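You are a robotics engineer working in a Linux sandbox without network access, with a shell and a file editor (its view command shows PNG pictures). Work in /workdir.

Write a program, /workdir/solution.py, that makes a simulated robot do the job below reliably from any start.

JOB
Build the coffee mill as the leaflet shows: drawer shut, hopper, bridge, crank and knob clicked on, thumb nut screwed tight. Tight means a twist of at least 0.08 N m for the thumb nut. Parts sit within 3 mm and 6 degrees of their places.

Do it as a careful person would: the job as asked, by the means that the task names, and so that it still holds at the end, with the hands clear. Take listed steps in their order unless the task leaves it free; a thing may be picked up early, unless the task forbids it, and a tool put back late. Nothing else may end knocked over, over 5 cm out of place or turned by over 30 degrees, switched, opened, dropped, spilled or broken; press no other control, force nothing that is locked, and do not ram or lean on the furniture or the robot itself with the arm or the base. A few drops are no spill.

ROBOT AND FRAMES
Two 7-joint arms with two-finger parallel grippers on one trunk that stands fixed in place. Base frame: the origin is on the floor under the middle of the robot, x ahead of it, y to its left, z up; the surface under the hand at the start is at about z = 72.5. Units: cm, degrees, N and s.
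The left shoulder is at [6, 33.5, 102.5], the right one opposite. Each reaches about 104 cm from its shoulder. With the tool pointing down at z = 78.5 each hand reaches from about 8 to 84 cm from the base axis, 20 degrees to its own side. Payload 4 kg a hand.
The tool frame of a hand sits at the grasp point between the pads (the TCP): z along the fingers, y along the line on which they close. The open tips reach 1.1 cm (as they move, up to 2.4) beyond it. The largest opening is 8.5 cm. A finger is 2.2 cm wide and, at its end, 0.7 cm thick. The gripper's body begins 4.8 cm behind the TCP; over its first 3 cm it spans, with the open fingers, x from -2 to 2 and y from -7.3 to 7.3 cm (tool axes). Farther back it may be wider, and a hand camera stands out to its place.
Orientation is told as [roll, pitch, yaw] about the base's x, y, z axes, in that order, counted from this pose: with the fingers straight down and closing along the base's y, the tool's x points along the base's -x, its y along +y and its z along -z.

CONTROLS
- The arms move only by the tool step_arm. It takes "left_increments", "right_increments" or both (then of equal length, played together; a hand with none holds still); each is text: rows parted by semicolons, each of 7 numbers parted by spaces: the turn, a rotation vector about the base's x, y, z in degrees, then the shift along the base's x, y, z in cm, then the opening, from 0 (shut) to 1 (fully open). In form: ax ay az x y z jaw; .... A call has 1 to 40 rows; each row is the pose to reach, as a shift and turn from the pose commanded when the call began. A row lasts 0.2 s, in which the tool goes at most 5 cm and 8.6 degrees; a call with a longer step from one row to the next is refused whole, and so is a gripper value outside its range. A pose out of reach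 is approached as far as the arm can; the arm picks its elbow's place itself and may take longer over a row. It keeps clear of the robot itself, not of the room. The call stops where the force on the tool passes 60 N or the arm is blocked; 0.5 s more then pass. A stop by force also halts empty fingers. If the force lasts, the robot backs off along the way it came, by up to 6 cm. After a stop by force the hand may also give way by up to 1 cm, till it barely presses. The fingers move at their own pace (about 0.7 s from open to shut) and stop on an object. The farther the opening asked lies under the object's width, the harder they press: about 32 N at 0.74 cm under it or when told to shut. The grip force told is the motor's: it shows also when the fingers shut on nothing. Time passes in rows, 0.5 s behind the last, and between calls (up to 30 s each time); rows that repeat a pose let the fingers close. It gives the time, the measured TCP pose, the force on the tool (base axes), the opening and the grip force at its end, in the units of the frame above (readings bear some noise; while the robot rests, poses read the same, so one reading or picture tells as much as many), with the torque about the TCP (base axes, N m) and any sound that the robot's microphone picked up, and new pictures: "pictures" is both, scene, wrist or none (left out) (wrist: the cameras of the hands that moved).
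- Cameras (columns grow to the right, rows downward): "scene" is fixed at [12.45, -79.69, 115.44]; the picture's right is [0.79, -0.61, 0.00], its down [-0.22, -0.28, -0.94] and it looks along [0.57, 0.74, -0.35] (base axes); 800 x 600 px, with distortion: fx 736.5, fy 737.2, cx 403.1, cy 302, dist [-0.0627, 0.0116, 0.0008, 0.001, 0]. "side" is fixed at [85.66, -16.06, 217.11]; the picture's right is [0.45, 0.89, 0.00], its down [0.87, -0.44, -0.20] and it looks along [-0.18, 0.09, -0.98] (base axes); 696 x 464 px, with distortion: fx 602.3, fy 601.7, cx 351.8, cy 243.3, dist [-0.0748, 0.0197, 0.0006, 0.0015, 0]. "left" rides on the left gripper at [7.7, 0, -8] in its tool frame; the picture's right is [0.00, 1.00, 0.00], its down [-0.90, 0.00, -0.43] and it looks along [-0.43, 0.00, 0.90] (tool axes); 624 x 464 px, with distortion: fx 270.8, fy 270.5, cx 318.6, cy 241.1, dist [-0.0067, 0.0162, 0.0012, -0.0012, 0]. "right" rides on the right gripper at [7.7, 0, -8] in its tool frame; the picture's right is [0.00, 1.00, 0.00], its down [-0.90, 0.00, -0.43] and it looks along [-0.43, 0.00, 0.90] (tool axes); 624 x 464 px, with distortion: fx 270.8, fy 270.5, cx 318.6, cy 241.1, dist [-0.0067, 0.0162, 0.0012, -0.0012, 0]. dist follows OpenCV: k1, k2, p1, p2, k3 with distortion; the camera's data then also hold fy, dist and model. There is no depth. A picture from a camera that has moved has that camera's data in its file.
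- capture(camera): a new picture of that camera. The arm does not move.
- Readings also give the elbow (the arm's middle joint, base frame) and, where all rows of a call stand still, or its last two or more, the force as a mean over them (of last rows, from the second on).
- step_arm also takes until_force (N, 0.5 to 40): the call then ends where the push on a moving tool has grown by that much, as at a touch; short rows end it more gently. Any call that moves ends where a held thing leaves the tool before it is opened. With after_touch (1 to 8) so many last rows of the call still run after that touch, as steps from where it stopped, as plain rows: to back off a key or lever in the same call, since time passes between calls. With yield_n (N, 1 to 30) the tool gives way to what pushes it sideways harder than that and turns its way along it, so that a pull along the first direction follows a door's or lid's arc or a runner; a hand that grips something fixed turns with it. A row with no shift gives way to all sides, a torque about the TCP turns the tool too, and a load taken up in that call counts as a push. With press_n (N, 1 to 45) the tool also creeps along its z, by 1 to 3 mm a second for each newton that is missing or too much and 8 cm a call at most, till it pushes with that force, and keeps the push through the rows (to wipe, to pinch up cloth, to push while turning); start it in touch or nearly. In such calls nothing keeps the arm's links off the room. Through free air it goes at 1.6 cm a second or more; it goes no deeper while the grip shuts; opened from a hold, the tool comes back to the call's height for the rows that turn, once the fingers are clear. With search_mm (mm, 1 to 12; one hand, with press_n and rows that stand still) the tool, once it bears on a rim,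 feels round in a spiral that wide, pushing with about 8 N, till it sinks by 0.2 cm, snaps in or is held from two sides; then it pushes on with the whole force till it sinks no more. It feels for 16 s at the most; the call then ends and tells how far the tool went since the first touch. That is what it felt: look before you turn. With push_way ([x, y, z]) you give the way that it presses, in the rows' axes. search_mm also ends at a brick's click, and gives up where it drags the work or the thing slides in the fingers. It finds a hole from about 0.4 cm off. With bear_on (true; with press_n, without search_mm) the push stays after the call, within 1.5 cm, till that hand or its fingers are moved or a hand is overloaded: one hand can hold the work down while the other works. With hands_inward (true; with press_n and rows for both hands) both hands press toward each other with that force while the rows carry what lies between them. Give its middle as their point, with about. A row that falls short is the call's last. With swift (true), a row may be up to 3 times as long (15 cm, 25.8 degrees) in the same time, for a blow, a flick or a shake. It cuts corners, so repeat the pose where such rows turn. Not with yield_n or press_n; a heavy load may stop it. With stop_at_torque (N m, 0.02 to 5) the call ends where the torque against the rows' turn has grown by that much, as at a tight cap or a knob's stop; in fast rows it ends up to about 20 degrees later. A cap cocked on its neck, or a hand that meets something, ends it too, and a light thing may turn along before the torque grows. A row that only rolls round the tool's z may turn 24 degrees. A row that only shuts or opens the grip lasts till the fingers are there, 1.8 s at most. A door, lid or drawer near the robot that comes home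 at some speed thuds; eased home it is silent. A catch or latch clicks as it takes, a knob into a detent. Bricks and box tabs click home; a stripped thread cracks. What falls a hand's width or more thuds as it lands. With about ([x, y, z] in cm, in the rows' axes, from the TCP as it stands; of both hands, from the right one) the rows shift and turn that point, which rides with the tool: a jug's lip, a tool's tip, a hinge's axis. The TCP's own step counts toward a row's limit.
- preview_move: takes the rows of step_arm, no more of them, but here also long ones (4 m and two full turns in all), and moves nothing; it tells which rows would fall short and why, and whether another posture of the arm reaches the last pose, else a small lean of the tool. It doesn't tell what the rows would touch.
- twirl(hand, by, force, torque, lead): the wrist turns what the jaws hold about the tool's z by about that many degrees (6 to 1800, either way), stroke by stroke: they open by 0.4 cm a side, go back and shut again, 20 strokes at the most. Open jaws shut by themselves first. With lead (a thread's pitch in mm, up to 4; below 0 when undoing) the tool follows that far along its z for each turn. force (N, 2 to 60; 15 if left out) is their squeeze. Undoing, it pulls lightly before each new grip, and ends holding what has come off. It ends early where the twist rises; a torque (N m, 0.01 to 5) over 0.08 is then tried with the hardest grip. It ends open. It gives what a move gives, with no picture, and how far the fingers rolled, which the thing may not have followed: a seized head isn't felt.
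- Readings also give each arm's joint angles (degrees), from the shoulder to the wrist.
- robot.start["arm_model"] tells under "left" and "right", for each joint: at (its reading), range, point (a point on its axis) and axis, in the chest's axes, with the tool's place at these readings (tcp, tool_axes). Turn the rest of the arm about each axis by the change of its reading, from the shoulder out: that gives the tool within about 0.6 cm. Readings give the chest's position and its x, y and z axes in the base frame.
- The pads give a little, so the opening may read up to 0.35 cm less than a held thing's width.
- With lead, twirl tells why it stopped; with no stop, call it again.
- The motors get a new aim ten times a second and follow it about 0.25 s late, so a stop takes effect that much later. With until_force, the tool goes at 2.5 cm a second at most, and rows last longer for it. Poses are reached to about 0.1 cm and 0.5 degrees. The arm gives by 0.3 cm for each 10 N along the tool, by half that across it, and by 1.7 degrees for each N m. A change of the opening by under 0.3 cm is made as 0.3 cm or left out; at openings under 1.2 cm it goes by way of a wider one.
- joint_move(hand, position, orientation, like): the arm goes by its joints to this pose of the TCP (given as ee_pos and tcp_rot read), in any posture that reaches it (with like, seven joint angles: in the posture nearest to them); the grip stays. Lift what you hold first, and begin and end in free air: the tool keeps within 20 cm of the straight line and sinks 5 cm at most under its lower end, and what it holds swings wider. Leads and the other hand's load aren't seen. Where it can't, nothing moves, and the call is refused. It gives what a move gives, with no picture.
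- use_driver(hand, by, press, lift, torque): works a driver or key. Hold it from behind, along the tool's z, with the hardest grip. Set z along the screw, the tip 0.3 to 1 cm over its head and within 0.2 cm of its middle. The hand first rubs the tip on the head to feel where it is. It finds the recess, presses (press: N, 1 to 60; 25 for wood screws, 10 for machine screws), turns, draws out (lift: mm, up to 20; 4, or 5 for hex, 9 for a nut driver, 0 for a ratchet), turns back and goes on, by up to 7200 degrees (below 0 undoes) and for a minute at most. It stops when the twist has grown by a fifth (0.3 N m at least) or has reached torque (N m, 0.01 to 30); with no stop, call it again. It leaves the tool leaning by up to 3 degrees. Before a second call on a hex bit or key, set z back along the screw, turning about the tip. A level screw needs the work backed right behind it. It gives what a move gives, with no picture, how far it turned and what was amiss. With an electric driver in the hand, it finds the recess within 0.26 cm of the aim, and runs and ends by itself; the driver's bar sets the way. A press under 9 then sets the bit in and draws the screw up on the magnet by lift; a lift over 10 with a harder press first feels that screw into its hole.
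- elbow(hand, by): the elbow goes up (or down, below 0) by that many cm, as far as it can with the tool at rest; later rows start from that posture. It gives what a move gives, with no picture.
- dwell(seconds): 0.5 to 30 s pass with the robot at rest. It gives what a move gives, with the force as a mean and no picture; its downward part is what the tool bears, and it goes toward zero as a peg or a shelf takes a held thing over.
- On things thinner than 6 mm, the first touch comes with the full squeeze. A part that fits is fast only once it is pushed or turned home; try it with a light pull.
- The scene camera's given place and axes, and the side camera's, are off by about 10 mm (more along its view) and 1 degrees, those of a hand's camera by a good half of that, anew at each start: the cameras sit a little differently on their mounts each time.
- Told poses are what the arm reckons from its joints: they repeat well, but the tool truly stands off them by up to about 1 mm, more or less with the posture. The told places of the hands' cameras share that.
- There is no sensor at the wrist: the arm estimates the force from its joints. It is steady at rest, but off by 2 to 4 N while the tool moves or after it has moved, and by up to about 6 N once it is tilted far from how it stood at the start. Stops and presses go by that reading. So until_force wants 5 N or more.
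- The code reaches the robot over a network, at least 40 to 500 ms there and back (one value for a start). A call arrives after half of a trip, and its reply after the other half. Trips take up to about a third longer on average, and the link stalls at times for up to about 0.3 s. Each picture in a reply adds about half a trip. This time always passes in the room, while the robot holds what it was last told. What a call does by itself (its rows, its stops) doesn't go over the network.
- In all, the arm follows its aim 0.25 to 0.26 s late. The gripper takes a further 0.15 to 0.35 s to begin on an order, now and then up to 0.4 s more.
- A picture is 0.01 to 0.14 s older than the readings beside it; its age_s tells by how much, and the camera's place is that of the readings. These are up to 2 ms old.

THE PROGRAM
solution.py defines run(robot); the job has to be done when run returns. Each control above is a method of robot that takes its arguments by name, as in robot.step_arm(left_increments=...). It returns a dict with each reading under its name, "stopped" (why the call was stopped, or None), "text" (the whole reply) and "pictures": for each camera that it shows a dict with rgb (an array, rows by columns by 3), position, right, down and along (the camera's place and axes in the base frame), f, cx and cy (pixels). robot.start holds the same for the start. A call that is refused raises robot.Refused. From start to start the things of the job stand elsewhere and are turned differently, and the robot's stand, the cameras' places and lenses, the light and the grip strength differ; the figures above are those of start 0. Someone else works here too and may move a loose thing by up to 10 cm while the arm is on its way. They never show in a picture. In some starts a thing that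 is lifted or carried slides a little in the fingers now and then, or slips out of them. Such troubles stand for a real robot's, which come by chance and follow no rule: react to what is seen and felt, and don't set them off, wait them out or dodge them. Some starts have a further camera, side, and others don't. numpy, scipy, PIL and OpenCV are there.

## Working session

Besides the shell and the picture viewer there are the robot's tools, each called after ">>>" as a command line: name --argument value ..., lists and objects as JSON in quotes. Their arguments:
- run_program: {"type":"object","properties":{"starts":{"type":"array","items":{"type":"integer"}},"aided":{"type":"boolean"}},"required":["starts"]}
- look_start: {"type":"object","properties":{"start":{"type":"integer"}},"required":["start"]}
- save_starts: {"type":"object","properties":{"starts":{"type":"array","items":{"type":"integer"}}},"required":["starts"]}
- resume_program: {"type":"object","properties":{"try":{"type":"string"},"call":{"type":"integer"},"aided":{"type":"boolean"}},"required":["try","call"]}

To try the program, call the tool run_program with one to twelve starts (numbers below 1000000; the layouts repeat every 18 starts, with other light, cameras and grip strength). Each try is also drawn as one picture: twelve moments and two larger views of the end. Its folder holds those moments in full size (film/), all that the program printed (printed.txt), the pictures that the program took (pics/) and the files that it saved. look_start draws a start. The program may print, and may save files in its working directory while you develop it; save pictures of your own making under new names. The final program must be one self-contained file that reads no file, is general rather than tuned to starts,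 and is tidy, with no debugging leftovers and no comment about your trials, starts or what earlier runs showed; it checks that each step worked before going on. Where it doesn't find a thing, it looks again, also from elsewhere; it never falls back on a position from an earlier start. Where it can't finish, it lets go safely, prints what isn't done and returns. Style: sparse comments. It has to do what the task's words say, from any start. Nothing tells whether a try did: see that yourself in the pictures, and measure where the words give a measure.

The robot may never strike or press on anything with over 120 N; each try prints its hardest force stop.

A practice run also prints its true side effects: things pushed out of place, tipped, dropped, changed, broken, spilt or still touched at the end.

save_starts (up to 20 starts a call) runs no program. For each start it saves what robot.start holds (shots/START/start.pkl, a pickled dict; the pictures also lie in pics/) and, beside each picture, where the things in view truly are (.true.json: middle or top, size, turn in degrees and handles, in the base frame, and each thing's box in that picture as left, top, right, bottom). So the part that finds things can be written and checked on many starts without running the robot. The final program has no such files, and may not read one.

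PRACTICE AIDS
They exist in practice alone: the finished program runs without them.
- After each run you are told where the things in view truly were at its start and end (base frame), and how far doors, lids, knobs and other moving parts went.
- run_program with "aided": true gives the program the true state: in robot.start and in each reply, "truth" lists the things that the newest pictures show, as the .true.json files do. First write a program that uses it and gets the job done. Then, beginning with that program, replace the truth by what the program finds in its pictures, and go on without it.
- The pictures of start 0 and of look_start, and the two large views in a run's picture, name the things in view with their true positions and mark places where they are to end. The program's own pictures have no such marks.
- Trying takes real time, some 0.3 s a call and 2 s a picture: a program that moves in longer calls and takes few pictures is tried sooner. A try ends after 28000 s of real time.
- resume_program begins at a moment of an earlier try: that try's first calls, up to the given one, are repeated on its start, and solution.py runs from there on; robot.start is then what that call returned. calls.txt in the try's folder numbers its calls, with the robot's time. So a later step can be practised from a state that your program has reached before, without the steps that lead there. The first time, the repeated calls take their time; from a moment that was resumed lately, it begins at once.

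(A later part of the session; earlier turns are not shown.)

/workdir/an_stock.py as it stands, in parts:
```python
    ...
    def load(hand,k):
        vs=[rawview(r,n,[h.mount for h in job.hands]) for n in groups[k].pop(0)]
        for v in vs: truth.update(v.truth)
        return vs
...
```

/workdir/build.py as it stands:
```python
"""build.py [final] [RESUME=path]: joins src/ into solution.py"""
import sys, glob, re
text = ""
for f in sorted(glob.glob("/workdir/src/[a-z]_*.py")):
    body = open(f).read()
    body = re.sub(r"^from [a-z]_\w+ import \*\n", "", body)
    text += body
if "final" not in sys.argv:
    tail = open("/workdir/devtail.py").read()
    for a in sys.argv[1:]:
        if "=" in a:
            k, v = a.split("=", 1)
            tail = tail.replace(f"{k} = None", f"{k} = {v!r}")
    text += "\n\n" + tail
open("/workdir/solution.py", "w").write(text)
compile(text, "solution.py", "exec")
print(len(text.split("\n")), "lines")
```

```bash
cd /workdir && python sm.py 57; sed -n '/> mount drawer/,/< mount/p' runs/057_start305/log.txt | grep -v '^ *[<>] \(travel\|look_at\|survey\)' | cut -c1-190 | head -90
```

```text
== 057_start301
  180 .16 CG hopper moved [0.0 0.0 0.0] turned [0.0 0.0 0.0] ERR [-0.02 0.32 -0.09] tilt 0/1 NOM [-0.02 0.32 -0.09] tilt 0/1
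  219 .28 CG bridge moved [0.0 0.0 0.0] turned [0.0 0.0 0.0] ERR [-0.03 -0.03 0.26] tilt 0/0 NOM [-0.03 -0.03 0.26] tilt 0/0
  #222 step_arm left 3  2.08  the left tool went since the first touch: [0.02 0.01 -0.06]
  254 ! insert: the collar slipped out of the fingers
  397 .33 CG knob moved [0.14 -0.03 -0.06] turned [-0.0 -2.29 -0.0] ERR [-0.07 0.03 0.27] tilt 2/2 NOM [-0.05 0.06 0.11] tilt 0/2
== 057_start305
  97 ! insert: the drawer does not go in
== 057_start310
  #184 step_arm right 3  0.47  the right tool went since the first touch: [-0.92 -0.17 -0.15]
  192 < measure inf pose <49.50 -10.34 80.19 y-90.2 t0.1> seat <49.42 -10.03 80.70 y-89.8 t0.0> ERR [0.6 -0.14 -1.01] tilt 0/11
  192 ! mount: the hopper is not in its place
  399 .30 CG knob moved [0.1 0.03 -0.05] turned [-0.02 -2.09 -0.06] ERR [-0.08 -0.14 0.21] tilt 2/2 NOM [-0.12 -0.14 0.1] tilt 0/2
== 057_start313
  280 .28 CG crank moved [0.0 0.0 0.0] turned [0.0 0.0 0.0] ERR [-0.04 0.28 0.12] tilt 0/0 NOM [-0.04 0.28 0.12] tilt 0/0
== 057_start317
  98 .27 CG drawer moved [0.0 0.0 0.0] turned [0.0 0.0 0.0] ERR [0.1 -0.01 -0.05] tilt 0/1 NOM [0.1 -0.01 -0.05] tilt 0/1
  365 .09 CG knob moved [0.0 0.0 0.0] turned [0.0 0.0 0.0] ERR [-0.03 -0.26 0.15] tilt 0/1 NOM [-0.03 -0.26 0.15] tilt 0/1
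== 057_start323
  250 .62 CG collar moved [0.01 -0.02 0.07] turned [0.01 4.32 0.0] ERR [-0.12 0.13 -0.11] tilt 4/3 NOM [-0.09 0.11 -0.04] tilt 0/3
  364 .30 CG knob moved [0.24 0.01 -0.09] turned [-0.01 -2.09 -0.05] ERR [-0.07 0.06 0.22] tilt 2/2 NOM [-0.09 0.08 -0.03] tilt 0/2
> mount drawer
  > fetch drawer
    > find drawer
      > inspect left drawer <32.05 23.27 73.37 y-70.4 t1.3>
        > lookalikes drawer
        < lookalikes [] pose <32.05 23.27 73.37 y-70.4 t1.3> cpu 0.0
        #82 step_arm left 7  t=177.2 [32.73, 23.84, 88.39] [0.1, -0.2, 14.9] F [1.1, 0.0, -0.5] gap 8.51 
        #83 capture left t=None
        #84 step_arm left 17  t=181.4 [36.66, 22.72, 88.45] [0.3, 0.1, 135.3] F [0.1, -0.7, -1.5] gap 8.51 
        #85 capture left t=None
        best_fit <32.07 23.24 73.34 y-70.5 t0.5> 0.59
      < inspect [<32.07 23.24 73.34 y-70.5 t0.5> 0.59] pose <32.05 23.27 73.37 y-70.4 t1.3> cpu 1.5
    < find  pose <32.07 23.24 73.34 y-70.5 t0.5> ERR [0.14, 0.01, 0.0] tilt 1/0 cpu 1.5
    > plan left drawer seat_places
    < plan [left drawer H7.4 <-0.00 1.78 2.68 y-90.0 t165.0> <40.16 6.66 73.70 y-90.1 t0.0>] pose <32.07 23.24 73.34 y-70.5 t0.5> cpu 0.1
    > pick left drawer H7.4 <-0.00 1.78 2.68 y-90.0 t165.0>
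      #86 step_arm left 10  t=185.5 [34.94, 24.43, 80.84] [0.4, -15.1, -160.6] F [1.4, -0.2, 0.2] gap 8.51 
      #87 capture left t=None
      #88 step_arm left 7 [('until_force', 8)] t=188.4 [33.68, 23.86, 75.94] [0.3, -15.2, -160.2] F [0.2, -0.6, 1.1] gap 8.51 
      #89 step_arm left 1  t=190.1 [33.69, 23.86, 75.97] [0.2, -15.5, -160.2] F [0.4, 0.5, 0.7] gap 7.4 
      #90 step_arm left 3  t=191.2 [33.71, 23.89, 77.51] [0.3, -15.5, -160.1] F [-0.3, 0.0, -1.6] gap 7.4 
    < pick  pose <32.07 23.24 73.34 y-70.5 t0.5> cpu 0.1
    > insert left drawer 0.00
      #91 step_arm left 5  t=192.8 [37.32, 16.65, 77.35] [0.0, -15.3, -179.7] F [-0.7, 1.0, -0.6] gap 7.4 
      #92 capture left t=None
      #93 step_arm left 5  t=194.6 [37.3, 6.72, 76.31] [0.0, -14.8, -180.0] F [0.8, 0.8, -1.0] gap 7.4 
      #94 capture left t=None
      > check_grip left [V92 V94]
        best_fit <1.75 0.09 -2.75 y90.1 t0.9> 0.27
      < check_grip 0.09 CG drawer moved [0.0, 0.0, 0.0] turned [0.0, 0.0, 0.0] ERR [0.06, -0.01, -0.05] tilt 0/1 NOM [0.06, -0.01, -0.05] tilt 0/1 cpu 1.0
      > follow_mill [V92 V94] 0.50
      < follow_mill 0.00 case <52.02 6.65 72.50 y-90.1 t0.0> cpu 0.0
      > slide_in left drawer tool
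        #95 step_arm left 2  t=196.7 [38.41, 6.72, 76.51] [-0.4, -15.4, -179.9] F [-0.1, 0.3, -1.1] gap 7.4 
        #96 step_arm left 14 [('until_force', 7)] t=199.7 [42.39, 6.74, 76.47] [-0.5, -15.4, -179.5] F [0.0, 0.2, -0.7] gap 7.4 STOP stopped in row 12 (left hand): the force on the tool chan
      < slide_in False pose <32.07 23.24 73.34 y-70.5 t0.5> cpu 0.0
      #97 step_arm left 9  t=202.1 [37.16, 6.61, 76.47] [0.2, -14.9, 179.4] F [0.0, 1.0, -1.4] gap 7.4 
    ! insert: the drawer does not go in
  ! fetch: the drawer does not go in
! mount: the drawer does not go in
> recover
  > set_aside left False
    > put_down left <32.07 23.24 73.34 y-70.5 t0.5>
      #98 step_arm left 9  t=204.5 [33.63, 23.84, 77.61] [0.8, -15.1, -161.3] F [1.2, -1.1, -1.1] gap 7.4 
      #99 step_arm left 6 [('until_force', 7)] t=206.3 [33.61, 23.83, 75.99] [0.7, -15.2, -161.4] F [0.8, 0.0, 0.5] gap 7.4 
      #100 step_arm left 1  t=207.4 [33.61, 23.84, 75.99] [0.8, -15.2, -161.4] F [0.6, 0.4, 0.3] gap 8.47 
      #101 step_arm left 3  t=208.8 [34.62, 24.24, 79.87] [0.8, -15.1, -161.4] F [0.3, 0.1, -1.0] gap 8.47 
    < put_down   cpu 0.1
  < set_aside   cpu 0.1
< recover   cpu 0.1
> mount drawer
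  > stand_clear
    #102 step_arm left 5  t=210.5 [34.59, 24.24, 101.55] [0.8, -15.1, -161.4] F [0.3, -0.1, -0.2] gap 8.47 
    #103 joint_move left   t=218.9 [35.99, 42.04, 105.51] [0.2, -0.1, 70.2] F [0.3, -1.1, 0.5] gap 8.47 
  < stand_clear   cpu 0.0
  > place_case
    #104 step_arm left 11  t=222.1 [47.4, 6.67, 89.61] [-0.1, -21.6, -0.4] F [0.8, -1.9, -0.1] gap 8.47 
    #105 capture left t=None
    #106 step_arm left 13  t=225.4 [51.98, 6.65, 88.87] [0.0, -0.4, 90.2] F [-0.3, -0.9, -0.7] gap 8.47 
    #107 capture left t=None
    #108 step_arm left 13  t=228.7 [51.96, 6.69, 88.94] [0.0, 0.2, -179.8] F [1.6, -0.4, 0.5] gap 8.47 
    #109 capture left t=None
    > follow_mill [V105 V107 V109]
      best_fit <52.85 6.45 72.50 y-96.3 t0.0> 0.33
      best_fit <55.14 6.20 72.50 y-96.2 t0.0> 0.74
    < follow_mill 3.92 case <55.14 6.20 72.50 y-96.2 t0.0> cpu 2.2
    > find_front [V105 V107 V109]
    < find_front  case <55.14 6.20 72.50 y-96.2 t0.0> cpu 0.0
    > plan left case <lambda>
    < plan [left case H4.0 <0.00 -4.05 8.75 y0.0 t180.0> <52.23 6.64 72.50 y-90.0 t0.0>] pose <55.14 6.20 72.50 y-96.2 t0.0> cpu 0.1
    > pick left case H4.0 <0.00 -4.05 8.75 y0.0 t180.0>
      #110 step_arm left 1  t=232.5 [51.96, 6.69, 88.91] [0.0, 0.2, -179.8] F [1.6, -0.5, 0.5] gap 6.22 
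      #111 step_arm left 14  t=235.9 [51.09, 6.65, 86.19] [-0.1, -0.1, 83.8] F [1.0, -0.9, 0.0] gap 6.22 
      #112 capture left t=None
      #113 step_arm left 7 [('until_force', 8)] t=238.9 [51.08, 6.68, 81.19] [0.4, 0.0, 83.9] F [-0.8, -1.4, 0.2] gap 6.22 
      #114 step_arm left 1  t=240.8 [51.14, 6.71, 81.26] [0.1, 0.0, 83.8] F [2.4, -3.2, -0.3] gap 4.14 
      #115 step_arm left 3  t=242.0 [51.11, 6.76, 82.68] [0.5, 0.0, 83.9] F [-0.4, -0.6, -7.9] gap 4.14 
    < pick  pose <55.14 6.20 72.50 y-96.2 t0.0> cpu 0.1
    > put_down left <52.23 6.64 72.50 y-90.0 t0.0>
      #116 step_arm left 3  t=243.2 [48.08, 6.79, 82.73] [0.3, 0.0, 90.2] F [0.8, -1.0, -6.8] gap 4.14 
      #117 step_arm left 6 [('until_force', 7)] t=244.9 [48.16, 6.77, 81.25] [0.2, 0.0, 90.2] F [-0.6, -0.8, -4.2] gap 4.14 
      #118 step_arm left 1  t=245.9 [48.16, 6.75, 81.16] [0.1, 0.0, 90.3] F [0.9, -1.1, 0.2] gap 5.25 
      #119 step_arm left 2  t=247.0 [48.15, 6.69, 84.24] [0.1, 0.0, 90.3] F [1.4, -0.9, -0.9] gap 5.25 
    < put_down   cpu 0.0
    #120 step_arm left 1  t=248.4 [48.15, 6.69, 84.22] [0.1, 0.0, 90.3] F [1.5, -1.1, -1.0] gap 8.51 
    #121 step_arm left 13  t=251.8 [52.37, 6.82, 88.94] [0.1, -0.1, -179.8] F [0.5, -0.4, -0.3] gap 8.51 
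    #122 capture left t=None
    #123 step_arm left 13  t=255.1 [52.13, 6.76, 88.87] [0.2, 0.0, 90.1] F [0.3, -2.0, -1.2] gap 8.51 
    #124 capture left t=None
    #125 step_arm left 13  t=258.5 [47.61, 6.84, 89.69] [0.1, -21.8, -0.1] F [0.5, -3.0, 0.1] gap 8.51 
```

```bash
cd /workdir && python - <<'EOF'
import pickle,re
for r,ns in (('057_start305',(85,87,92,94,105)),):
    for n in ns:
        d=pickle.load(open(f'runs/{r}/p{n:03d}.pkl','rb'))
        for t in d['truth']:
            if t['name'] in('grounds drawer','coffee mill case'): print(n,{k:v for k,v in t.items() if k not in('box',)})
EOF
grep -n -A3 '> slide_in' runs/057_start305/log.txt | cut -c1-220; grep 'check_grip.*drawer\|< follow_mill' runs/057_start305/log.txt | head -8| cut -c1-200; grep -l "drawer does not go in" runs/*/printed.txt; ls -d runs/05* runs/04[7-9]*| wc -l
```

```text
85 {'name': 'coffee mill case', 'centre': [52.3, 6.7, 76.6], 'size': [13.2, 12.6, 8.2], 'yaw': -90.0, 'tilt': 0, 'foot_top_z': [72.5, 80.7]}
85 {'name': 'grounds drawer', 'centre': [34.9, 24.3, 75.5], 'size': [8.8, 12.2, 4.4], 'yaw': -70.0, 'tilt': 0, 'foot_top_z': [73.3, 77.7]}
87 {'name': 'coffee mill case', 'centre': [52.3, 6.7, 76.6], 'size': [13.2, 12.6, 8.2], 'yaw': -90.0, 'tilt': 0, 'foot_top_z': [72.5, 80.7]}
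87 {'name': 'grounds drawer', 'centre': [34.9, 24.3, 75.5], 'size': [8.8, 12.2, 4.4], 'yaw': -70.0, 'tilt': 0, 'foot_top_z': [73.3, 77.7]}
92 {'name': 'coffee mill case', 'centre': [52.3, 6.7, 76.6], 'size': [13.2, 12.6, 8.2], 'yaw': -90.0, 'tilt': 0, 'foot_top_z': [72.5, 80.7]}
92 {'name': 'grounds drawer', 'centre': [38.6, 16.6, 76.9], 'size': [8.8, 12.2, 4.4], 'yaw': -89.0, 'tilt': 1, 'foot_top_z': [74.6, 79.2]}
94 {'name': 'coffee mill case', 'centre': [52.3, 6.7, 76.6], 'size': [13.2, 12.6, 8.2], 'yaw': -90.0, 'tilt': 0, 'foot_top_z': [72.5, 80.7]}
94 {'name': 'grounds drawer', 'centre': [38.6, 6.7, 75.9], 'size': [8.8, 12.2, 4.4], 'yaw': -90.0, 'tilt': 1, 'foot_top_z': [73.6, 78.2]}
105 {'name': 'coffee mill case', 'centre': [55.5, 6.2, 76.6], 'size': [13.2, 12.6, 8.2], 'yaw': -96.0, 'tilt': 0, 'foot_top_z': [72.5, 80.7]}
105 {'name': 'grounds drawer', 'centre': [34.9, 24.2, 75.5], 'size': [8.8, 12.2, 4.4], 'yaw': -71.0, 'tilt': 0, 'foot_top_z': [73.3, 77.7]}
153:      > slide_in left drawer tool
154-        #95 step_arm left 2  t=196.7 [38.41, 6.72, 76.51] [-0.4, -15.4, -179.9] F [-0.1, 0.3, -1.1] gap 7.4 
155-        #96 step_arm left 14 [('until_force', 7)] t=199.7 [42.39, 6.74, 76.47] [-0.5, -15.4, -179.5] F [0.0, 0.2, -0.7] gap 7.4 STOP stopped in row 12 (left hand): the force on the tool changed by as much as was aske
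156-      < slide_in False pose <32.07 23.24 73.34 y-70.5 t0.5> cpu 0.0
--
249:      > slide_in left drawer tool
250-        #140 step_arm left 2  t=280.3 [38.57, 6.74, 76.36] [-0.2, -15.1, -179.9] F [-0.5, 0.2, -1.1] gap 7.4 
251-        #141 step_arm left 14 [('until_force', 7)] t=283.8 [43.26, 6.78, 76.5] [-0.1, -15.1, -179.8] F [0.7, 0.5, -0.3] gap 7.4 STOP stopped in row 14 (left hand): the force on the tool changed by as much as was aske
252-      < slide_in True pose <31.99 23.16 73.38 y-71.4 t0.7> cpu 0.0
  < follow_mill 0.03 case <52.61 3.10 72.50 y-129.7 t0.0> cpu 0.5
  < follow_mill 0.14 case <52.02 6.65 72.50 y-90.1 t0.0> cpu 0.8
      < check_grip 0.09 CG drawer moved [0.0, 0.0, 0.0] turned [0.0, 0.0, 0.0] ERR [0.06, -0.01, -0.05] tilt 0/1 NOM [0.06, -0.01, -0.05] tilt 0/1 cpu 1.0
      < follow_mill 0.00 case <52.02 6.65 72.50 y-90.1 t0.0> cpu 0.0
    < follow_mill 3.92 case <55.14 6.20 72.50 y-96.2 t0.0> cpu 2.2
    < follow_mill 0.13 case <52.10 6.72 72.50 y-89.8 t0.0> cpu 0.7
      < check_grip 0.17 CG drawer moved [0.0, 0.0, 0.0] turned [0.0, 0.0, 0.0] ERR [0.13, 0.02, 0.12] tilt 0/1 NOM [0.13, 0.02, 0.12] tilt 0/1 cpu 0.7
      < follow_mill 0.00 case <52.10 6.72 72.50 y-89.8 t0.0> cpu 0.0
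runs/035_start58/printed.txt
runs/035_start59/printed.txt
runs/050_start109/printed.txt
runs/056_start305/printed.txt
runs/057_start305/printed.txt
48
```

```bash
cd /workdir && sed -n '/> mount hopper/,/! mount/p' runs/057_start310/log.txt | grep -v '^ *[<>] \(travel\|look_at\|survey\|lookalikes\)' | cut -c1-200 | head -60
```

```text
> mount hopper
  > fetch hopper
    > find hopper
      #165 step_arm left 1  t=359.7 [49.85, -10.43, 101.39] [0.0, -0.2, 114.6] F [0.1, 1.2, -1.0] gap 8.53 
      #166 joint_move left   t=366.2 [35.98, 41.97, 105.49] [-0.1, 0.0, 69.9] F [0.7, 3.7, 0.2] gap 8.53 
      > inspect right hopper <42.81 -46.03 72.49 y2.8 t2.3>
        #167 step_arm right 8  t=368.7 [41.29, -45.58, 86.27] [0.0, -0.3, -15.0] F [0.1, 0.4, -0.1] gap 8.53 
        #168 capture right t=None
        #169 step_arm right 17  t=373.3 [44.23, -44.95, 86.3] [-0.1, 0.0, -134.7] F [0.6, 0.1, -1.2] gap 8.53 
        #170 capture right t=None
        best_fit <42.89 -45.67 73.15 y9.5 t14.3> 0.67
      < inspect [<42.89 -45.67 73.15 y9.5 t14.3> 0.67] pose <42.81 -46.03 72.49 y2.8 t2.3> cpu 0.9
    < find  pose <42.89 -45.67 73.15 y9.5 t14.3> ERR [-0.22, 0.04, -0.01] tilt 14/14 cpu 1.0
    > plan right hopper seat_places
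    < plan [right hopper H0.4 <0.00 4.35 5.20 y-0.0 t174.5> <49.67 -10.02 81.15 y130.2 t0.0>] pose <42.89 -45.67 73.15 y9.5 t14.3> cpu 0.4
    > pick right hopper H0.4 <0.00 4.35 5.20 y-0.0 t174.5>
      #171 step_arm right 1  t=376.7 [44.22, -44.96, 86.29] [-0.1, 0.0, -134.7] F [0.6, 0.1, -1.1] gap 2.23 
      #172 step_arm right 6  t=378.8 [42.16, -43.53, 84.17] [-8.3, 2.5, -171.1] F [1.5, 0.5, 0.0] gap 2.23 
      #173 capture right t=None
      #174 step_arm right 7 [('until_force', 8)] t=382.2 [42.3, -42.82, 79.29] [-8.7, 2.2, -171.1] F [0.7, 1.3, -1.0] gap 2.23 
      #175 step_arm right 1  t=383.9 [42.37, -42.73, 79.34] [-8.7, 2.3, -171.0] F [0.7, 1.5, -0.8] gap 0.47 
      #176 step_arm right 3  t=385.2 [42.32, -42.76, 80.87] [-8.7, 2.3, -171.1] F [0.6, 1.7, -1.5] gap 0.47 
    < pick  pose <42.89 -45.67 73.15 y9.5 t14.3> cpu 0.1
    > insert right hopper 220.00
      #177 step_arm right 17  t=389.5 [46.5, -22.81, 95.81] [5.1, -0.1, -49.8] F [0.9, 1.2, -1.6] gap 0.47 
      #178 capture right t=None
      #179 step_arm right 5  t=391.7 [46.45, -12.77, 95.85] [5.8, -0.1, -49.9] F [0.0, -0.1, -1.3] gap 0.47 
      #180 capture right t=None
      > check_grip right [V178 V180]
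        best_fit <-0.07 4.38 -5.15 y-178.6 t1.0> 0.64
      < check_grip 0.25 CG hopper moved [0.0, 0.0, 0.0] turned [0.0, 0.0, 0.0] ERR [-0.16, -0.09, -0.05] tilt 0/1 NOM [-0.16, -0.09, -0.05] tilt 0/1 cpu 0.6
      > follow_mill [V178 V180] 0.50
        best_fit <49.38 -10.13 72.50 y-89.9 t0.0> 0.63
      < follow_mill 0.31 case <49.53 -10.08 72.50 y-89.8 t0.0> cpu 0.2
      > lower right hopper tool
        #181 step_arm right 2  t=394.2 [46.37, -12.91, 94.69] [5.5, 0.0, -49.9] F [0.2, 0.1, -1.5] gap 0.47 
        #182 step_arm right 40 [('until_force', 7)] t=403.0 [46.4, -12.93, 87.04] [5.5, 0.0, -49.9] F [-0.6, -0.3, -2.0] gap 0.47 
        #183 step_arm right 6 [('until_force', 7)] t=404.5 [46.36, -12.87, 86.64] [5.5, -0.1, -49.9] F [0.2, 0.1, -1.4] gap 0.47 STOP stopped in row 4 (right hand): the force on the tool changed by as
        #184 step_arm right 3 [('press_n', 9), ('search_mm', 4), ('push_way', [0, 0, -1])] t=420.3 [45.39, -13.08, 85.88] [7.5, 0.0, -50.1] F [7.7, 3.4, 7.8] gap 0.47  the right tool went since the fi
      < lower True pose <42.89 -45.67 73.15 y9.5 t14.3> cpu 0.0
      #185 step_arm right 1  t=422.8 [45.78, -13.0, 85.97] [8.2, -0.3, -50.5] F [1.0, 0.4, -0.9] gap 1.58 
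      #186 step_arm right 2  t=424.0 [44.47, -13.66, 87.75] [6.1, 0.4, -50.0] F [0.9, 0.8, -0.1] gap 1.58 
    < insert  pose <48.72 -10.19 80.81 y129.9 t2.0> cpu 1.0
  < fetch right pose <48.72 -10.19 80.81 y129.9 t2.0> cpu 2.5
  > measure right hopper
    #187 step_arm right 1  t=425.0 [44.4, -13.74, 88.7] [6.1, 0.4, -50.0] F [0.3, 0.2, 0.5] gap 1.58 
    #188 step_arm right 1  t=427.0 [44.42, -13.73, 88.71] [6.1, 0.4, -50.0] F [0.5, 0.4, 0.4] gap 8.53 
    #189 step_arm right 7  t=429.3 [49.3, -9.9, 93.86] [-0.3, 0.0, -14.9] F [1.1, 0.2, -1.2] gap 8.53 
    #190 capture right t=None
    #191 step_arm right 14  t=433.3 [49.86, -9.63, 93.87] [-0.1, -0.3, -114.7] F [-1.0, 1.0, -1.6] gap 8.53 
    #192 capture right t=None
    > follow_mill [V190 V192]
      best_fit <49.42 -10.03 72.50 y-89.8 t0.0> 0.62
    < follow_mill 0.11 case <49.42 -10.03 72.50 y-89.8 t0.0> cpu 0.5
    > measure_lean [V190 V192]
      best_fit <49.42 -10.03 77.90 y-89.8 t0.1> 0.61
    < measure_lean [<49.42 -10.03 77.90 y-89.8 t0.1> 0.61]  cpu 0.2
    best_fit <49.50 -10.34 80.19 y-90.2 t0.1> 0.26
  < measure inf pose <49.50 -10.34 80.19 y-90.2 t0.1> seat <49.42 -10.03 80.70 y-89.8 t0.0> ERR [0.6, -0.14, -1.01] tilt 0/11 cpu 0.9
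! mount: the hopper is not in its place
```

```bash
cd /workdir && python build.py final && cp solution.py final_v2.py && cp -r src src_057 && md5sum solution.py && awk 'length>150' solution.py | wc -l; python -m pyflakes solution.py 2>/dev/null
```

```text
1573 lines
4830bf22af3aaaa8bd43bbbf5b628163  solution.py
0
```

>>> run_program --starts '[400,401,402,403,404,405]'

```text
start 400: the program ran to its end; ended at 936 s after 398 calls; force stops 0; side effects: none; picture: runs/058_start400/film.png
truly, at the start (base frame, cm): coffee mill case middle [55.7, -8.6, 76.6], turned -97.0 degrees; grounds drawer middle [38.1, 6.3, 75.5], turned 98.0 degrees; burr ring middle [42.8, 22.7, 74.8], turned 5.0 degrees; burr spindle middle [63.3, 9.6, 79.1], turned -86.0 degrees; notched collar middle [54.2, -27.0, 73.7], turned -156.0 degrees; bean hopper middle [43.1, -46.2, 75.1], turned 4.0 degrees; bearing bridge middle [60.1, 24.2, 74.0], turned 148.0 degrees; mill crank middle [62.1, -41.9, 74.1], turned -27.0 degrees; thumb nut middle [39.8, -25.0, 74.2], turned -36.0 degrees; crank knob middle [33.1, -21.0, 73.7], turned 110.0 degrees; cream prep board middle [52.9, 14.3, 73.4], turned -86.0 degrees; green prep board middle [46.2, -34.2, 72.9], turned -88.0 degrees; coffee mill leaflet middle [82.5, -8.3, 85.8], turned -96.0 degrees
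truly, at the end (base frame, cm): coffee mill case middle [49.8, -10.1, 76.6], turned -89.0 degrees; grounds drawer middle [47.1, -10.2, 75.9], turned -89.0 degrees; burr ring middle [49.5, -10.0, 80.2], turned 40.0 degrees; burr spindle middle [49.5, -10.1, 83.5], turned -49.0 degrees; notched collar middle [49.5, -10.1, 86.5], turned 174.0 degrees; bean hopper middle [49.5, -10.1, 82.7], turned 121.0 degrees; bearing bridge middle [49.5, -10.1, 85.1], turned 92.0 degrees; mill crank middle [49.4, -14.0, 88.0], turned -91.0 degrees; thumb nut middle [49.5, -10.2, 89.1], turned -86.0 degrees; crank knob middle [49.3, -18.0, 89.6], turned 36.0 degrees; green prep board middle [46.2, -34.2, 72.9], turned -88.0 degrees; yellow beaker middle [58.5, -60.0, 76.9], turned -90.0 degrees
The coffee mill is built.

start 401: the program ran to its end; ended at 982 s after 423 calls; force stops 0; side effects: none; picture: runs/058_start401/film.png
truly, at the start (base frame, cm): coffee mill case middle [56.8, 5.4, 76.6], turned 89.0 degrees; grounds drawer middle [40.0, 29.8, 75.5], turned -69.0 degrees; burr ring middle [55.9, 32.2, 74.8], turned -162.0 degrees; burr spindle middle [63.8, 27.8, 79.1], turned -93.0 degrees; notched collar middle [54.5, -28.7, 73.7], turned 159.0 degrees; bean hopper middle [60.0, -10.5, 75.2], turned -168.0 degrees; bearing bridge middle [63.3, 20.3, 73.5], turned -179.0 degrees; mill crank middle [43.1, -9.4, 74.1], turned 140.0 degrees; thumb nut middle [63.7, -32.3, 74.2], turned 175.0 degrees; crank knob middle [41.4, -29.1, 74.5], turned -138.0 degrees; cream prep board middle [54.1, 33.8, 73.4], turned -93.0 degrees; green prep board middle [51.2, -21.9, 72.9], turned -92.0 degrees; coffee mill leaflet middle [87.7, 3.5, 85.8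], turned -70.0 degrees
truly, at the end (base frame, cm): coffee mill case middle [53.1, 5.7, 76.6], turned -89.0 degrees; grounds drawer middle [50.4, 5.7, 75.9], turned -89.0 degrees; burr ring middle [52.8, 5.7, 80.2], turned -101.0 degrees; burr spindle middle [52.8, 5.7, 83.5], turned -34.0 degrees; notched collar middle [52.8, 5.7, 86.5], turned -159.0 degrees; bean hopper middle [52.8, 5.7, 82.7], turned 139.0 degrees; bearing bridge middle [52.8, 5.7, 85.1], turned -89.0 degrees; mill crank middle [52.9, 1.8, 88.0], turned -89.0 degrees; thumb nut middle [52.8, 5.6, 89.1], turned 134.0 degrees; crank knob middle [53.0, -2.2, 89.6], turned -48.0 degrees; cream prep board middle [54.1, 33.8, 73.4], turned -93.0 degrees; yellow beaker middle [63.5, -45.0, 76.9], turned -90.0 degrees; green prep board middle [51.2, -21.9, 72.9], turned -92.0 degrees; yellow beaker lid middle [62.5, -55.5, 73.5], turned -90.0 degrees
Trouble: the spindle slipped out of the fingers.
The coffee mill is built.

start 402: the program ran to its end; ended at 1293 s after 539 calls; force stops 0; side effects: none; picture: runs/058_start402/film.png
truly, at the start (base frame, cm): coffee mill case middle [65.2, 0.3, 76.6], turned -21.0 degrees; grounds drawer middle [53.7, 20.6, 75.5], turned 84.0 degrees; burr ring middle [66.8, 16.5, 74.6], turned -144.0 degrees; burr spindle middle [72.2, 23.3, 79.1], turned -85.0 degrees; notched collar middle [58.6, -20.2, 73.7], turned 69.0 degrees; bean hopper middle [78.3, -22.0, 75.0], turned 86.0 degrees; bearing bridge middle [68.3, 35.0, 74.3], turned 56.0 degrees; mill crank middle [57.8, -32.9, 74.4], turned 71.0 degrees; thumb nut middle [46.2, -36.2, 74.2], turned 20.0 degrees; crank knob middle [47.7, -25.9, 74.5], turned -65.0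 degrees; green prep board middle [60.7, -28.6, 72.9], turned -98.0 degrees; cream prep board middle [61.8, 28.0, 73.4], turned -85.0 degrees; yellow beaker middle [73.5, -50.0, 76.9], turned -90.0 degrees
truly, at the end (base frame, cm): coffee mill case middle [67.3, 0.1, 76.6], turned -87.0 degrees; grounds drawer middle [64.6, 0.0, 75.9], turned -87.0 degrees; burr ring middle [67.0, 0.1, 80.2], turned -117.0 degrees; burr spindle middle [67.0, 0.1, 83.5], turned -88.0 degrees; notched collar middle [67.0, 0.1, 86.5], turned 67.0 degrees; bean hopper middle [67.0, 0.1, 82.7], turned 141.0 degrees; bearing bridge middle [67.0, 0.1, 85.1], turned 93.0 degrees; mill crank middle [67.2, -3.8, 88.0], turned -87.0 degrees; thumb nut middle [67.0, 0.0, 89.1], turned 17.0 degrees; crank knob middle [67.5, -7.8, 89.6], turned -75.0 degrees; green prep board middle [60.7, -28.6, 72.9], turned -98.0 degrees; cream prep board middle [61.8, 28.0, 73.4], turned -85.0 degrees
Trouble: the mill is not where it was.
Trouble: the drawer is not in its place.
Trouble: the crank slipped out of the fingers.
The coffee mill is built.

start 403: the program ran to its end; ended at 1045 s after 438 calls; force stops 0; side effects: none; picture: runs/058_start403/film.png
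truly, at the start (base frame, cm): coffee mill case middle [69.5, -4.1, 76.6], turned -105.0 degrees; grounds drawer middle [50.0, 15.4, 75.3], turned 53.0 degrees; burr ring middle [59.7, 29.8, 74.8], turned 156.0 degrees; burr spindle middle [72.7, 21.8, 79.1], turned -93.0 degrees; notched collar middle [56.2, -37.7, 73.7], turned 88.0 degrees; bean hopper middle [77.7, -18.8, 75.0], turned 86.0 degrees; bearing bridge middle [64.1, 17.8, 74.0], turned 28.0 degrees; mill crank middle [70.8, -30.8, 74.4], turned 12.0 degrees; thumb nut middle [51.8, -20.0, 74.2], turned 118.0 degrees; crank knob middle [61.5, -30.8, 74.5], turned -154.0 degrees; green prep board middle [62.5, -29.6, 72.9], turned -85.0 degrees; cream prep board middle [63.0, 27.8, 73.4], turned -93.0 degrees; yellow beaker middle [73.5, -50.0, 76.9], turned -90.0 degrees
truly, at the end (base frame, cm): coffee mill case middle [62.9, -4.2, 76.6], turned -91.0 degrees; grounds drawer middle [60.2, -4.2, 75.9], turned -91.0 degrees; burr ring middle [62.6, -4.3, 80.2], turned -159.0 degrees; burr spindle middle [62.6, -4.3, 83.5], turned -80.0 degrees; notched collar middle [62.6, -4.3, 86.5], turned 73.0 degrees; bean hopper middle [62.6, -4.2, 82.7], turned 162.0 degrees; bearing bridge middle [62.6, -4.2, 85.1], turned 89.0 degrees; mill crank middle [62.4, -8.1, 88.0], turned -92.0 degrees; thumb nut middle [62.6, -4.4, 89.1], turned 84.0 degrees; crank knob middle [62.3, -12.2, 89.6], turned -49.0 degrees; green prep board middle [62.5, -29.6, 72.9], turned -85.0 degrees; cream prep board middle [63.0, 27.8, 73.4], turned -93.0 degrees
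Trouble: the ring slipped out of the fingers.
The coffee mill is built.

start 404: the program ran to its end; ended at 1136 s after 468 calls; force stops 0; side effects: none; picture: runs/058_start404/film.png
truly, at the start (base frame, cm): coffee mill case middle [53.8, -2.9, 76.6], turned -168.0 degrees; grounds drawer middle [48.4, 18.5, 75.5], turned 114.0 degrees; burr ring middle [68.1, 29.3, 74.8], turned -32.0 degrees; burr spindle middle [63.4, 18.0, 79.1], turned -92.0 degrees; notched collar middle [46.3, -40.1, 73.7], turned -59.0 degrees; bean hopper middle [41.2, -18.1, 75.2], turned 53.0 degrees; bearing bridge middle [51.4, 32.2, 74.3], turned -150.0 degrees; mill crank middle [39.8, -29.0, 74.4], turned -13.0 degrees; thumb nut middle [73.2, -24.6, 73.4], turned 38.0 degrees; crank knob middle [63.4, -20.3, 74.0], turned 16.0 degrees; green prep board middle [51.4, -31.0, 72.9], turned -96.0 degrees; cream prep board middle [53.6, 23.8, 73.4], turned -92.0 degrees; yellow beaker middle [63.5, -55.0, 76.9], turned -90.0 degrees
truly, at the end (base frame, cm): coffee mill case middle [53.1, -0.7, 76.6], turned -90.0 degrees; grounds drawer middle [50.3, -0.7, 75.9], turned -90.0 degrees; burr ring middle [52.8, -0.7, 80.2], turned -6.0 degrees; burr spindle middle [52.8, -0.7, 83.5], turned -44.0 degrees; notched collar middle [52.8, -0.7, 86.5], turned -86.0 degrees; bean hopper middle [52.8, -0.7, 82.7], turned 9.0 degrees; bearing bridge middle [52.8, -0.7, 85.1], turned -90.0 degrees; mill crank middle [52.8, -4.6, 88.0], turned -90.0 degrees; thumb nut middle [52.7, -0.8, 89.1], turned 160.0 degrees; crank knob middle [52.8, -8.6, 89.6], turned -52.0 degrees; green prep board middle [51.4, -31.0, 72.9], turned -96.0 degrees; cream prep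 board middle [53.6, 23.8, 73.4], turned -92.0 degrees; yellow beaker middle [63.5, -55.0, 76.9], turned -90.0 degrees
The coffee mill is built.

start 405: the program ran to its end; ended at 994 s after 402 calls; force stops 0; side effects: none; picture: runs/058_start405/film.png
truly, at the start (base frame, cm): coffee mill case middle [56.7, -8.1, 76.6], turned 13.0 degrees; grounds drawer middle [51.9, 14.8, 75.5], turned -122.0 degrees; burr ring middle [60.3, 29.0, 74.5], turned 34.0 degrees; burr spindle middle [69.7, 8.6, 79.1], turned -103.0 degrees; notched collar middle [61.8, -36.2, 73.7], turned -138.0 degrees; bean hopper middle [70.5, -27.6, 75.3], turned -172.0 degrees; bearing bridge middle [73.7, 18.4, 74.3], turned -146.0 degrees; mill crank middle [70.3, -39.7, 74.4], turned -167.0 degrees; thumb nut middle [41.4, -28.3, 73.4], turned -29.0 degrees; crank knob middle [49.2, -29.3, 74.5], turned -46.0 degrees; cream prep board middle [61.2, 16.2, 73.4], turned -103.0 degrees; green prep board middle [59.7, -31.5, 72.9], turned -77.0 degrees; coffee mill leaflet middle [90.9, 0.0, 85.8], turned -93.0 degrees
truly, at the end (base frame, cm): coffee mill case middle [59.3, -7.8, 76.6], turned -89.0 degrees; grounds drawer middle [56.6, -7.8, 75.9], turned -89.0 degrees; burr ring middle [59.0, -7.7, 80.2], turned 65.0 degrees; burr spindle middle [59.0, -7.8, 83.5], turned -82.0 degrees; notched collar middle [59.0, -7.8, 86.5], turned 151.0 degrees; bean hopper middle [59.0, -7.8, 82.7], turned -120.0 degrees; bearing bridge middle [59.0, -7.8, 85.1], turned -89.0 degrees; mill crank middle [58.9, -11.7, 88.0], turned -91.0 degrees; thumb nut middle [59.0, -7.9, 89.1], turned -116.0 degrees; crank knob middle [58.8, -15.7, 89.6], turned -57.0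 degrees; green prep board middle [59.7, -31.5, 72.9], turned -77.0 degrees
The coffee mill is built.
```

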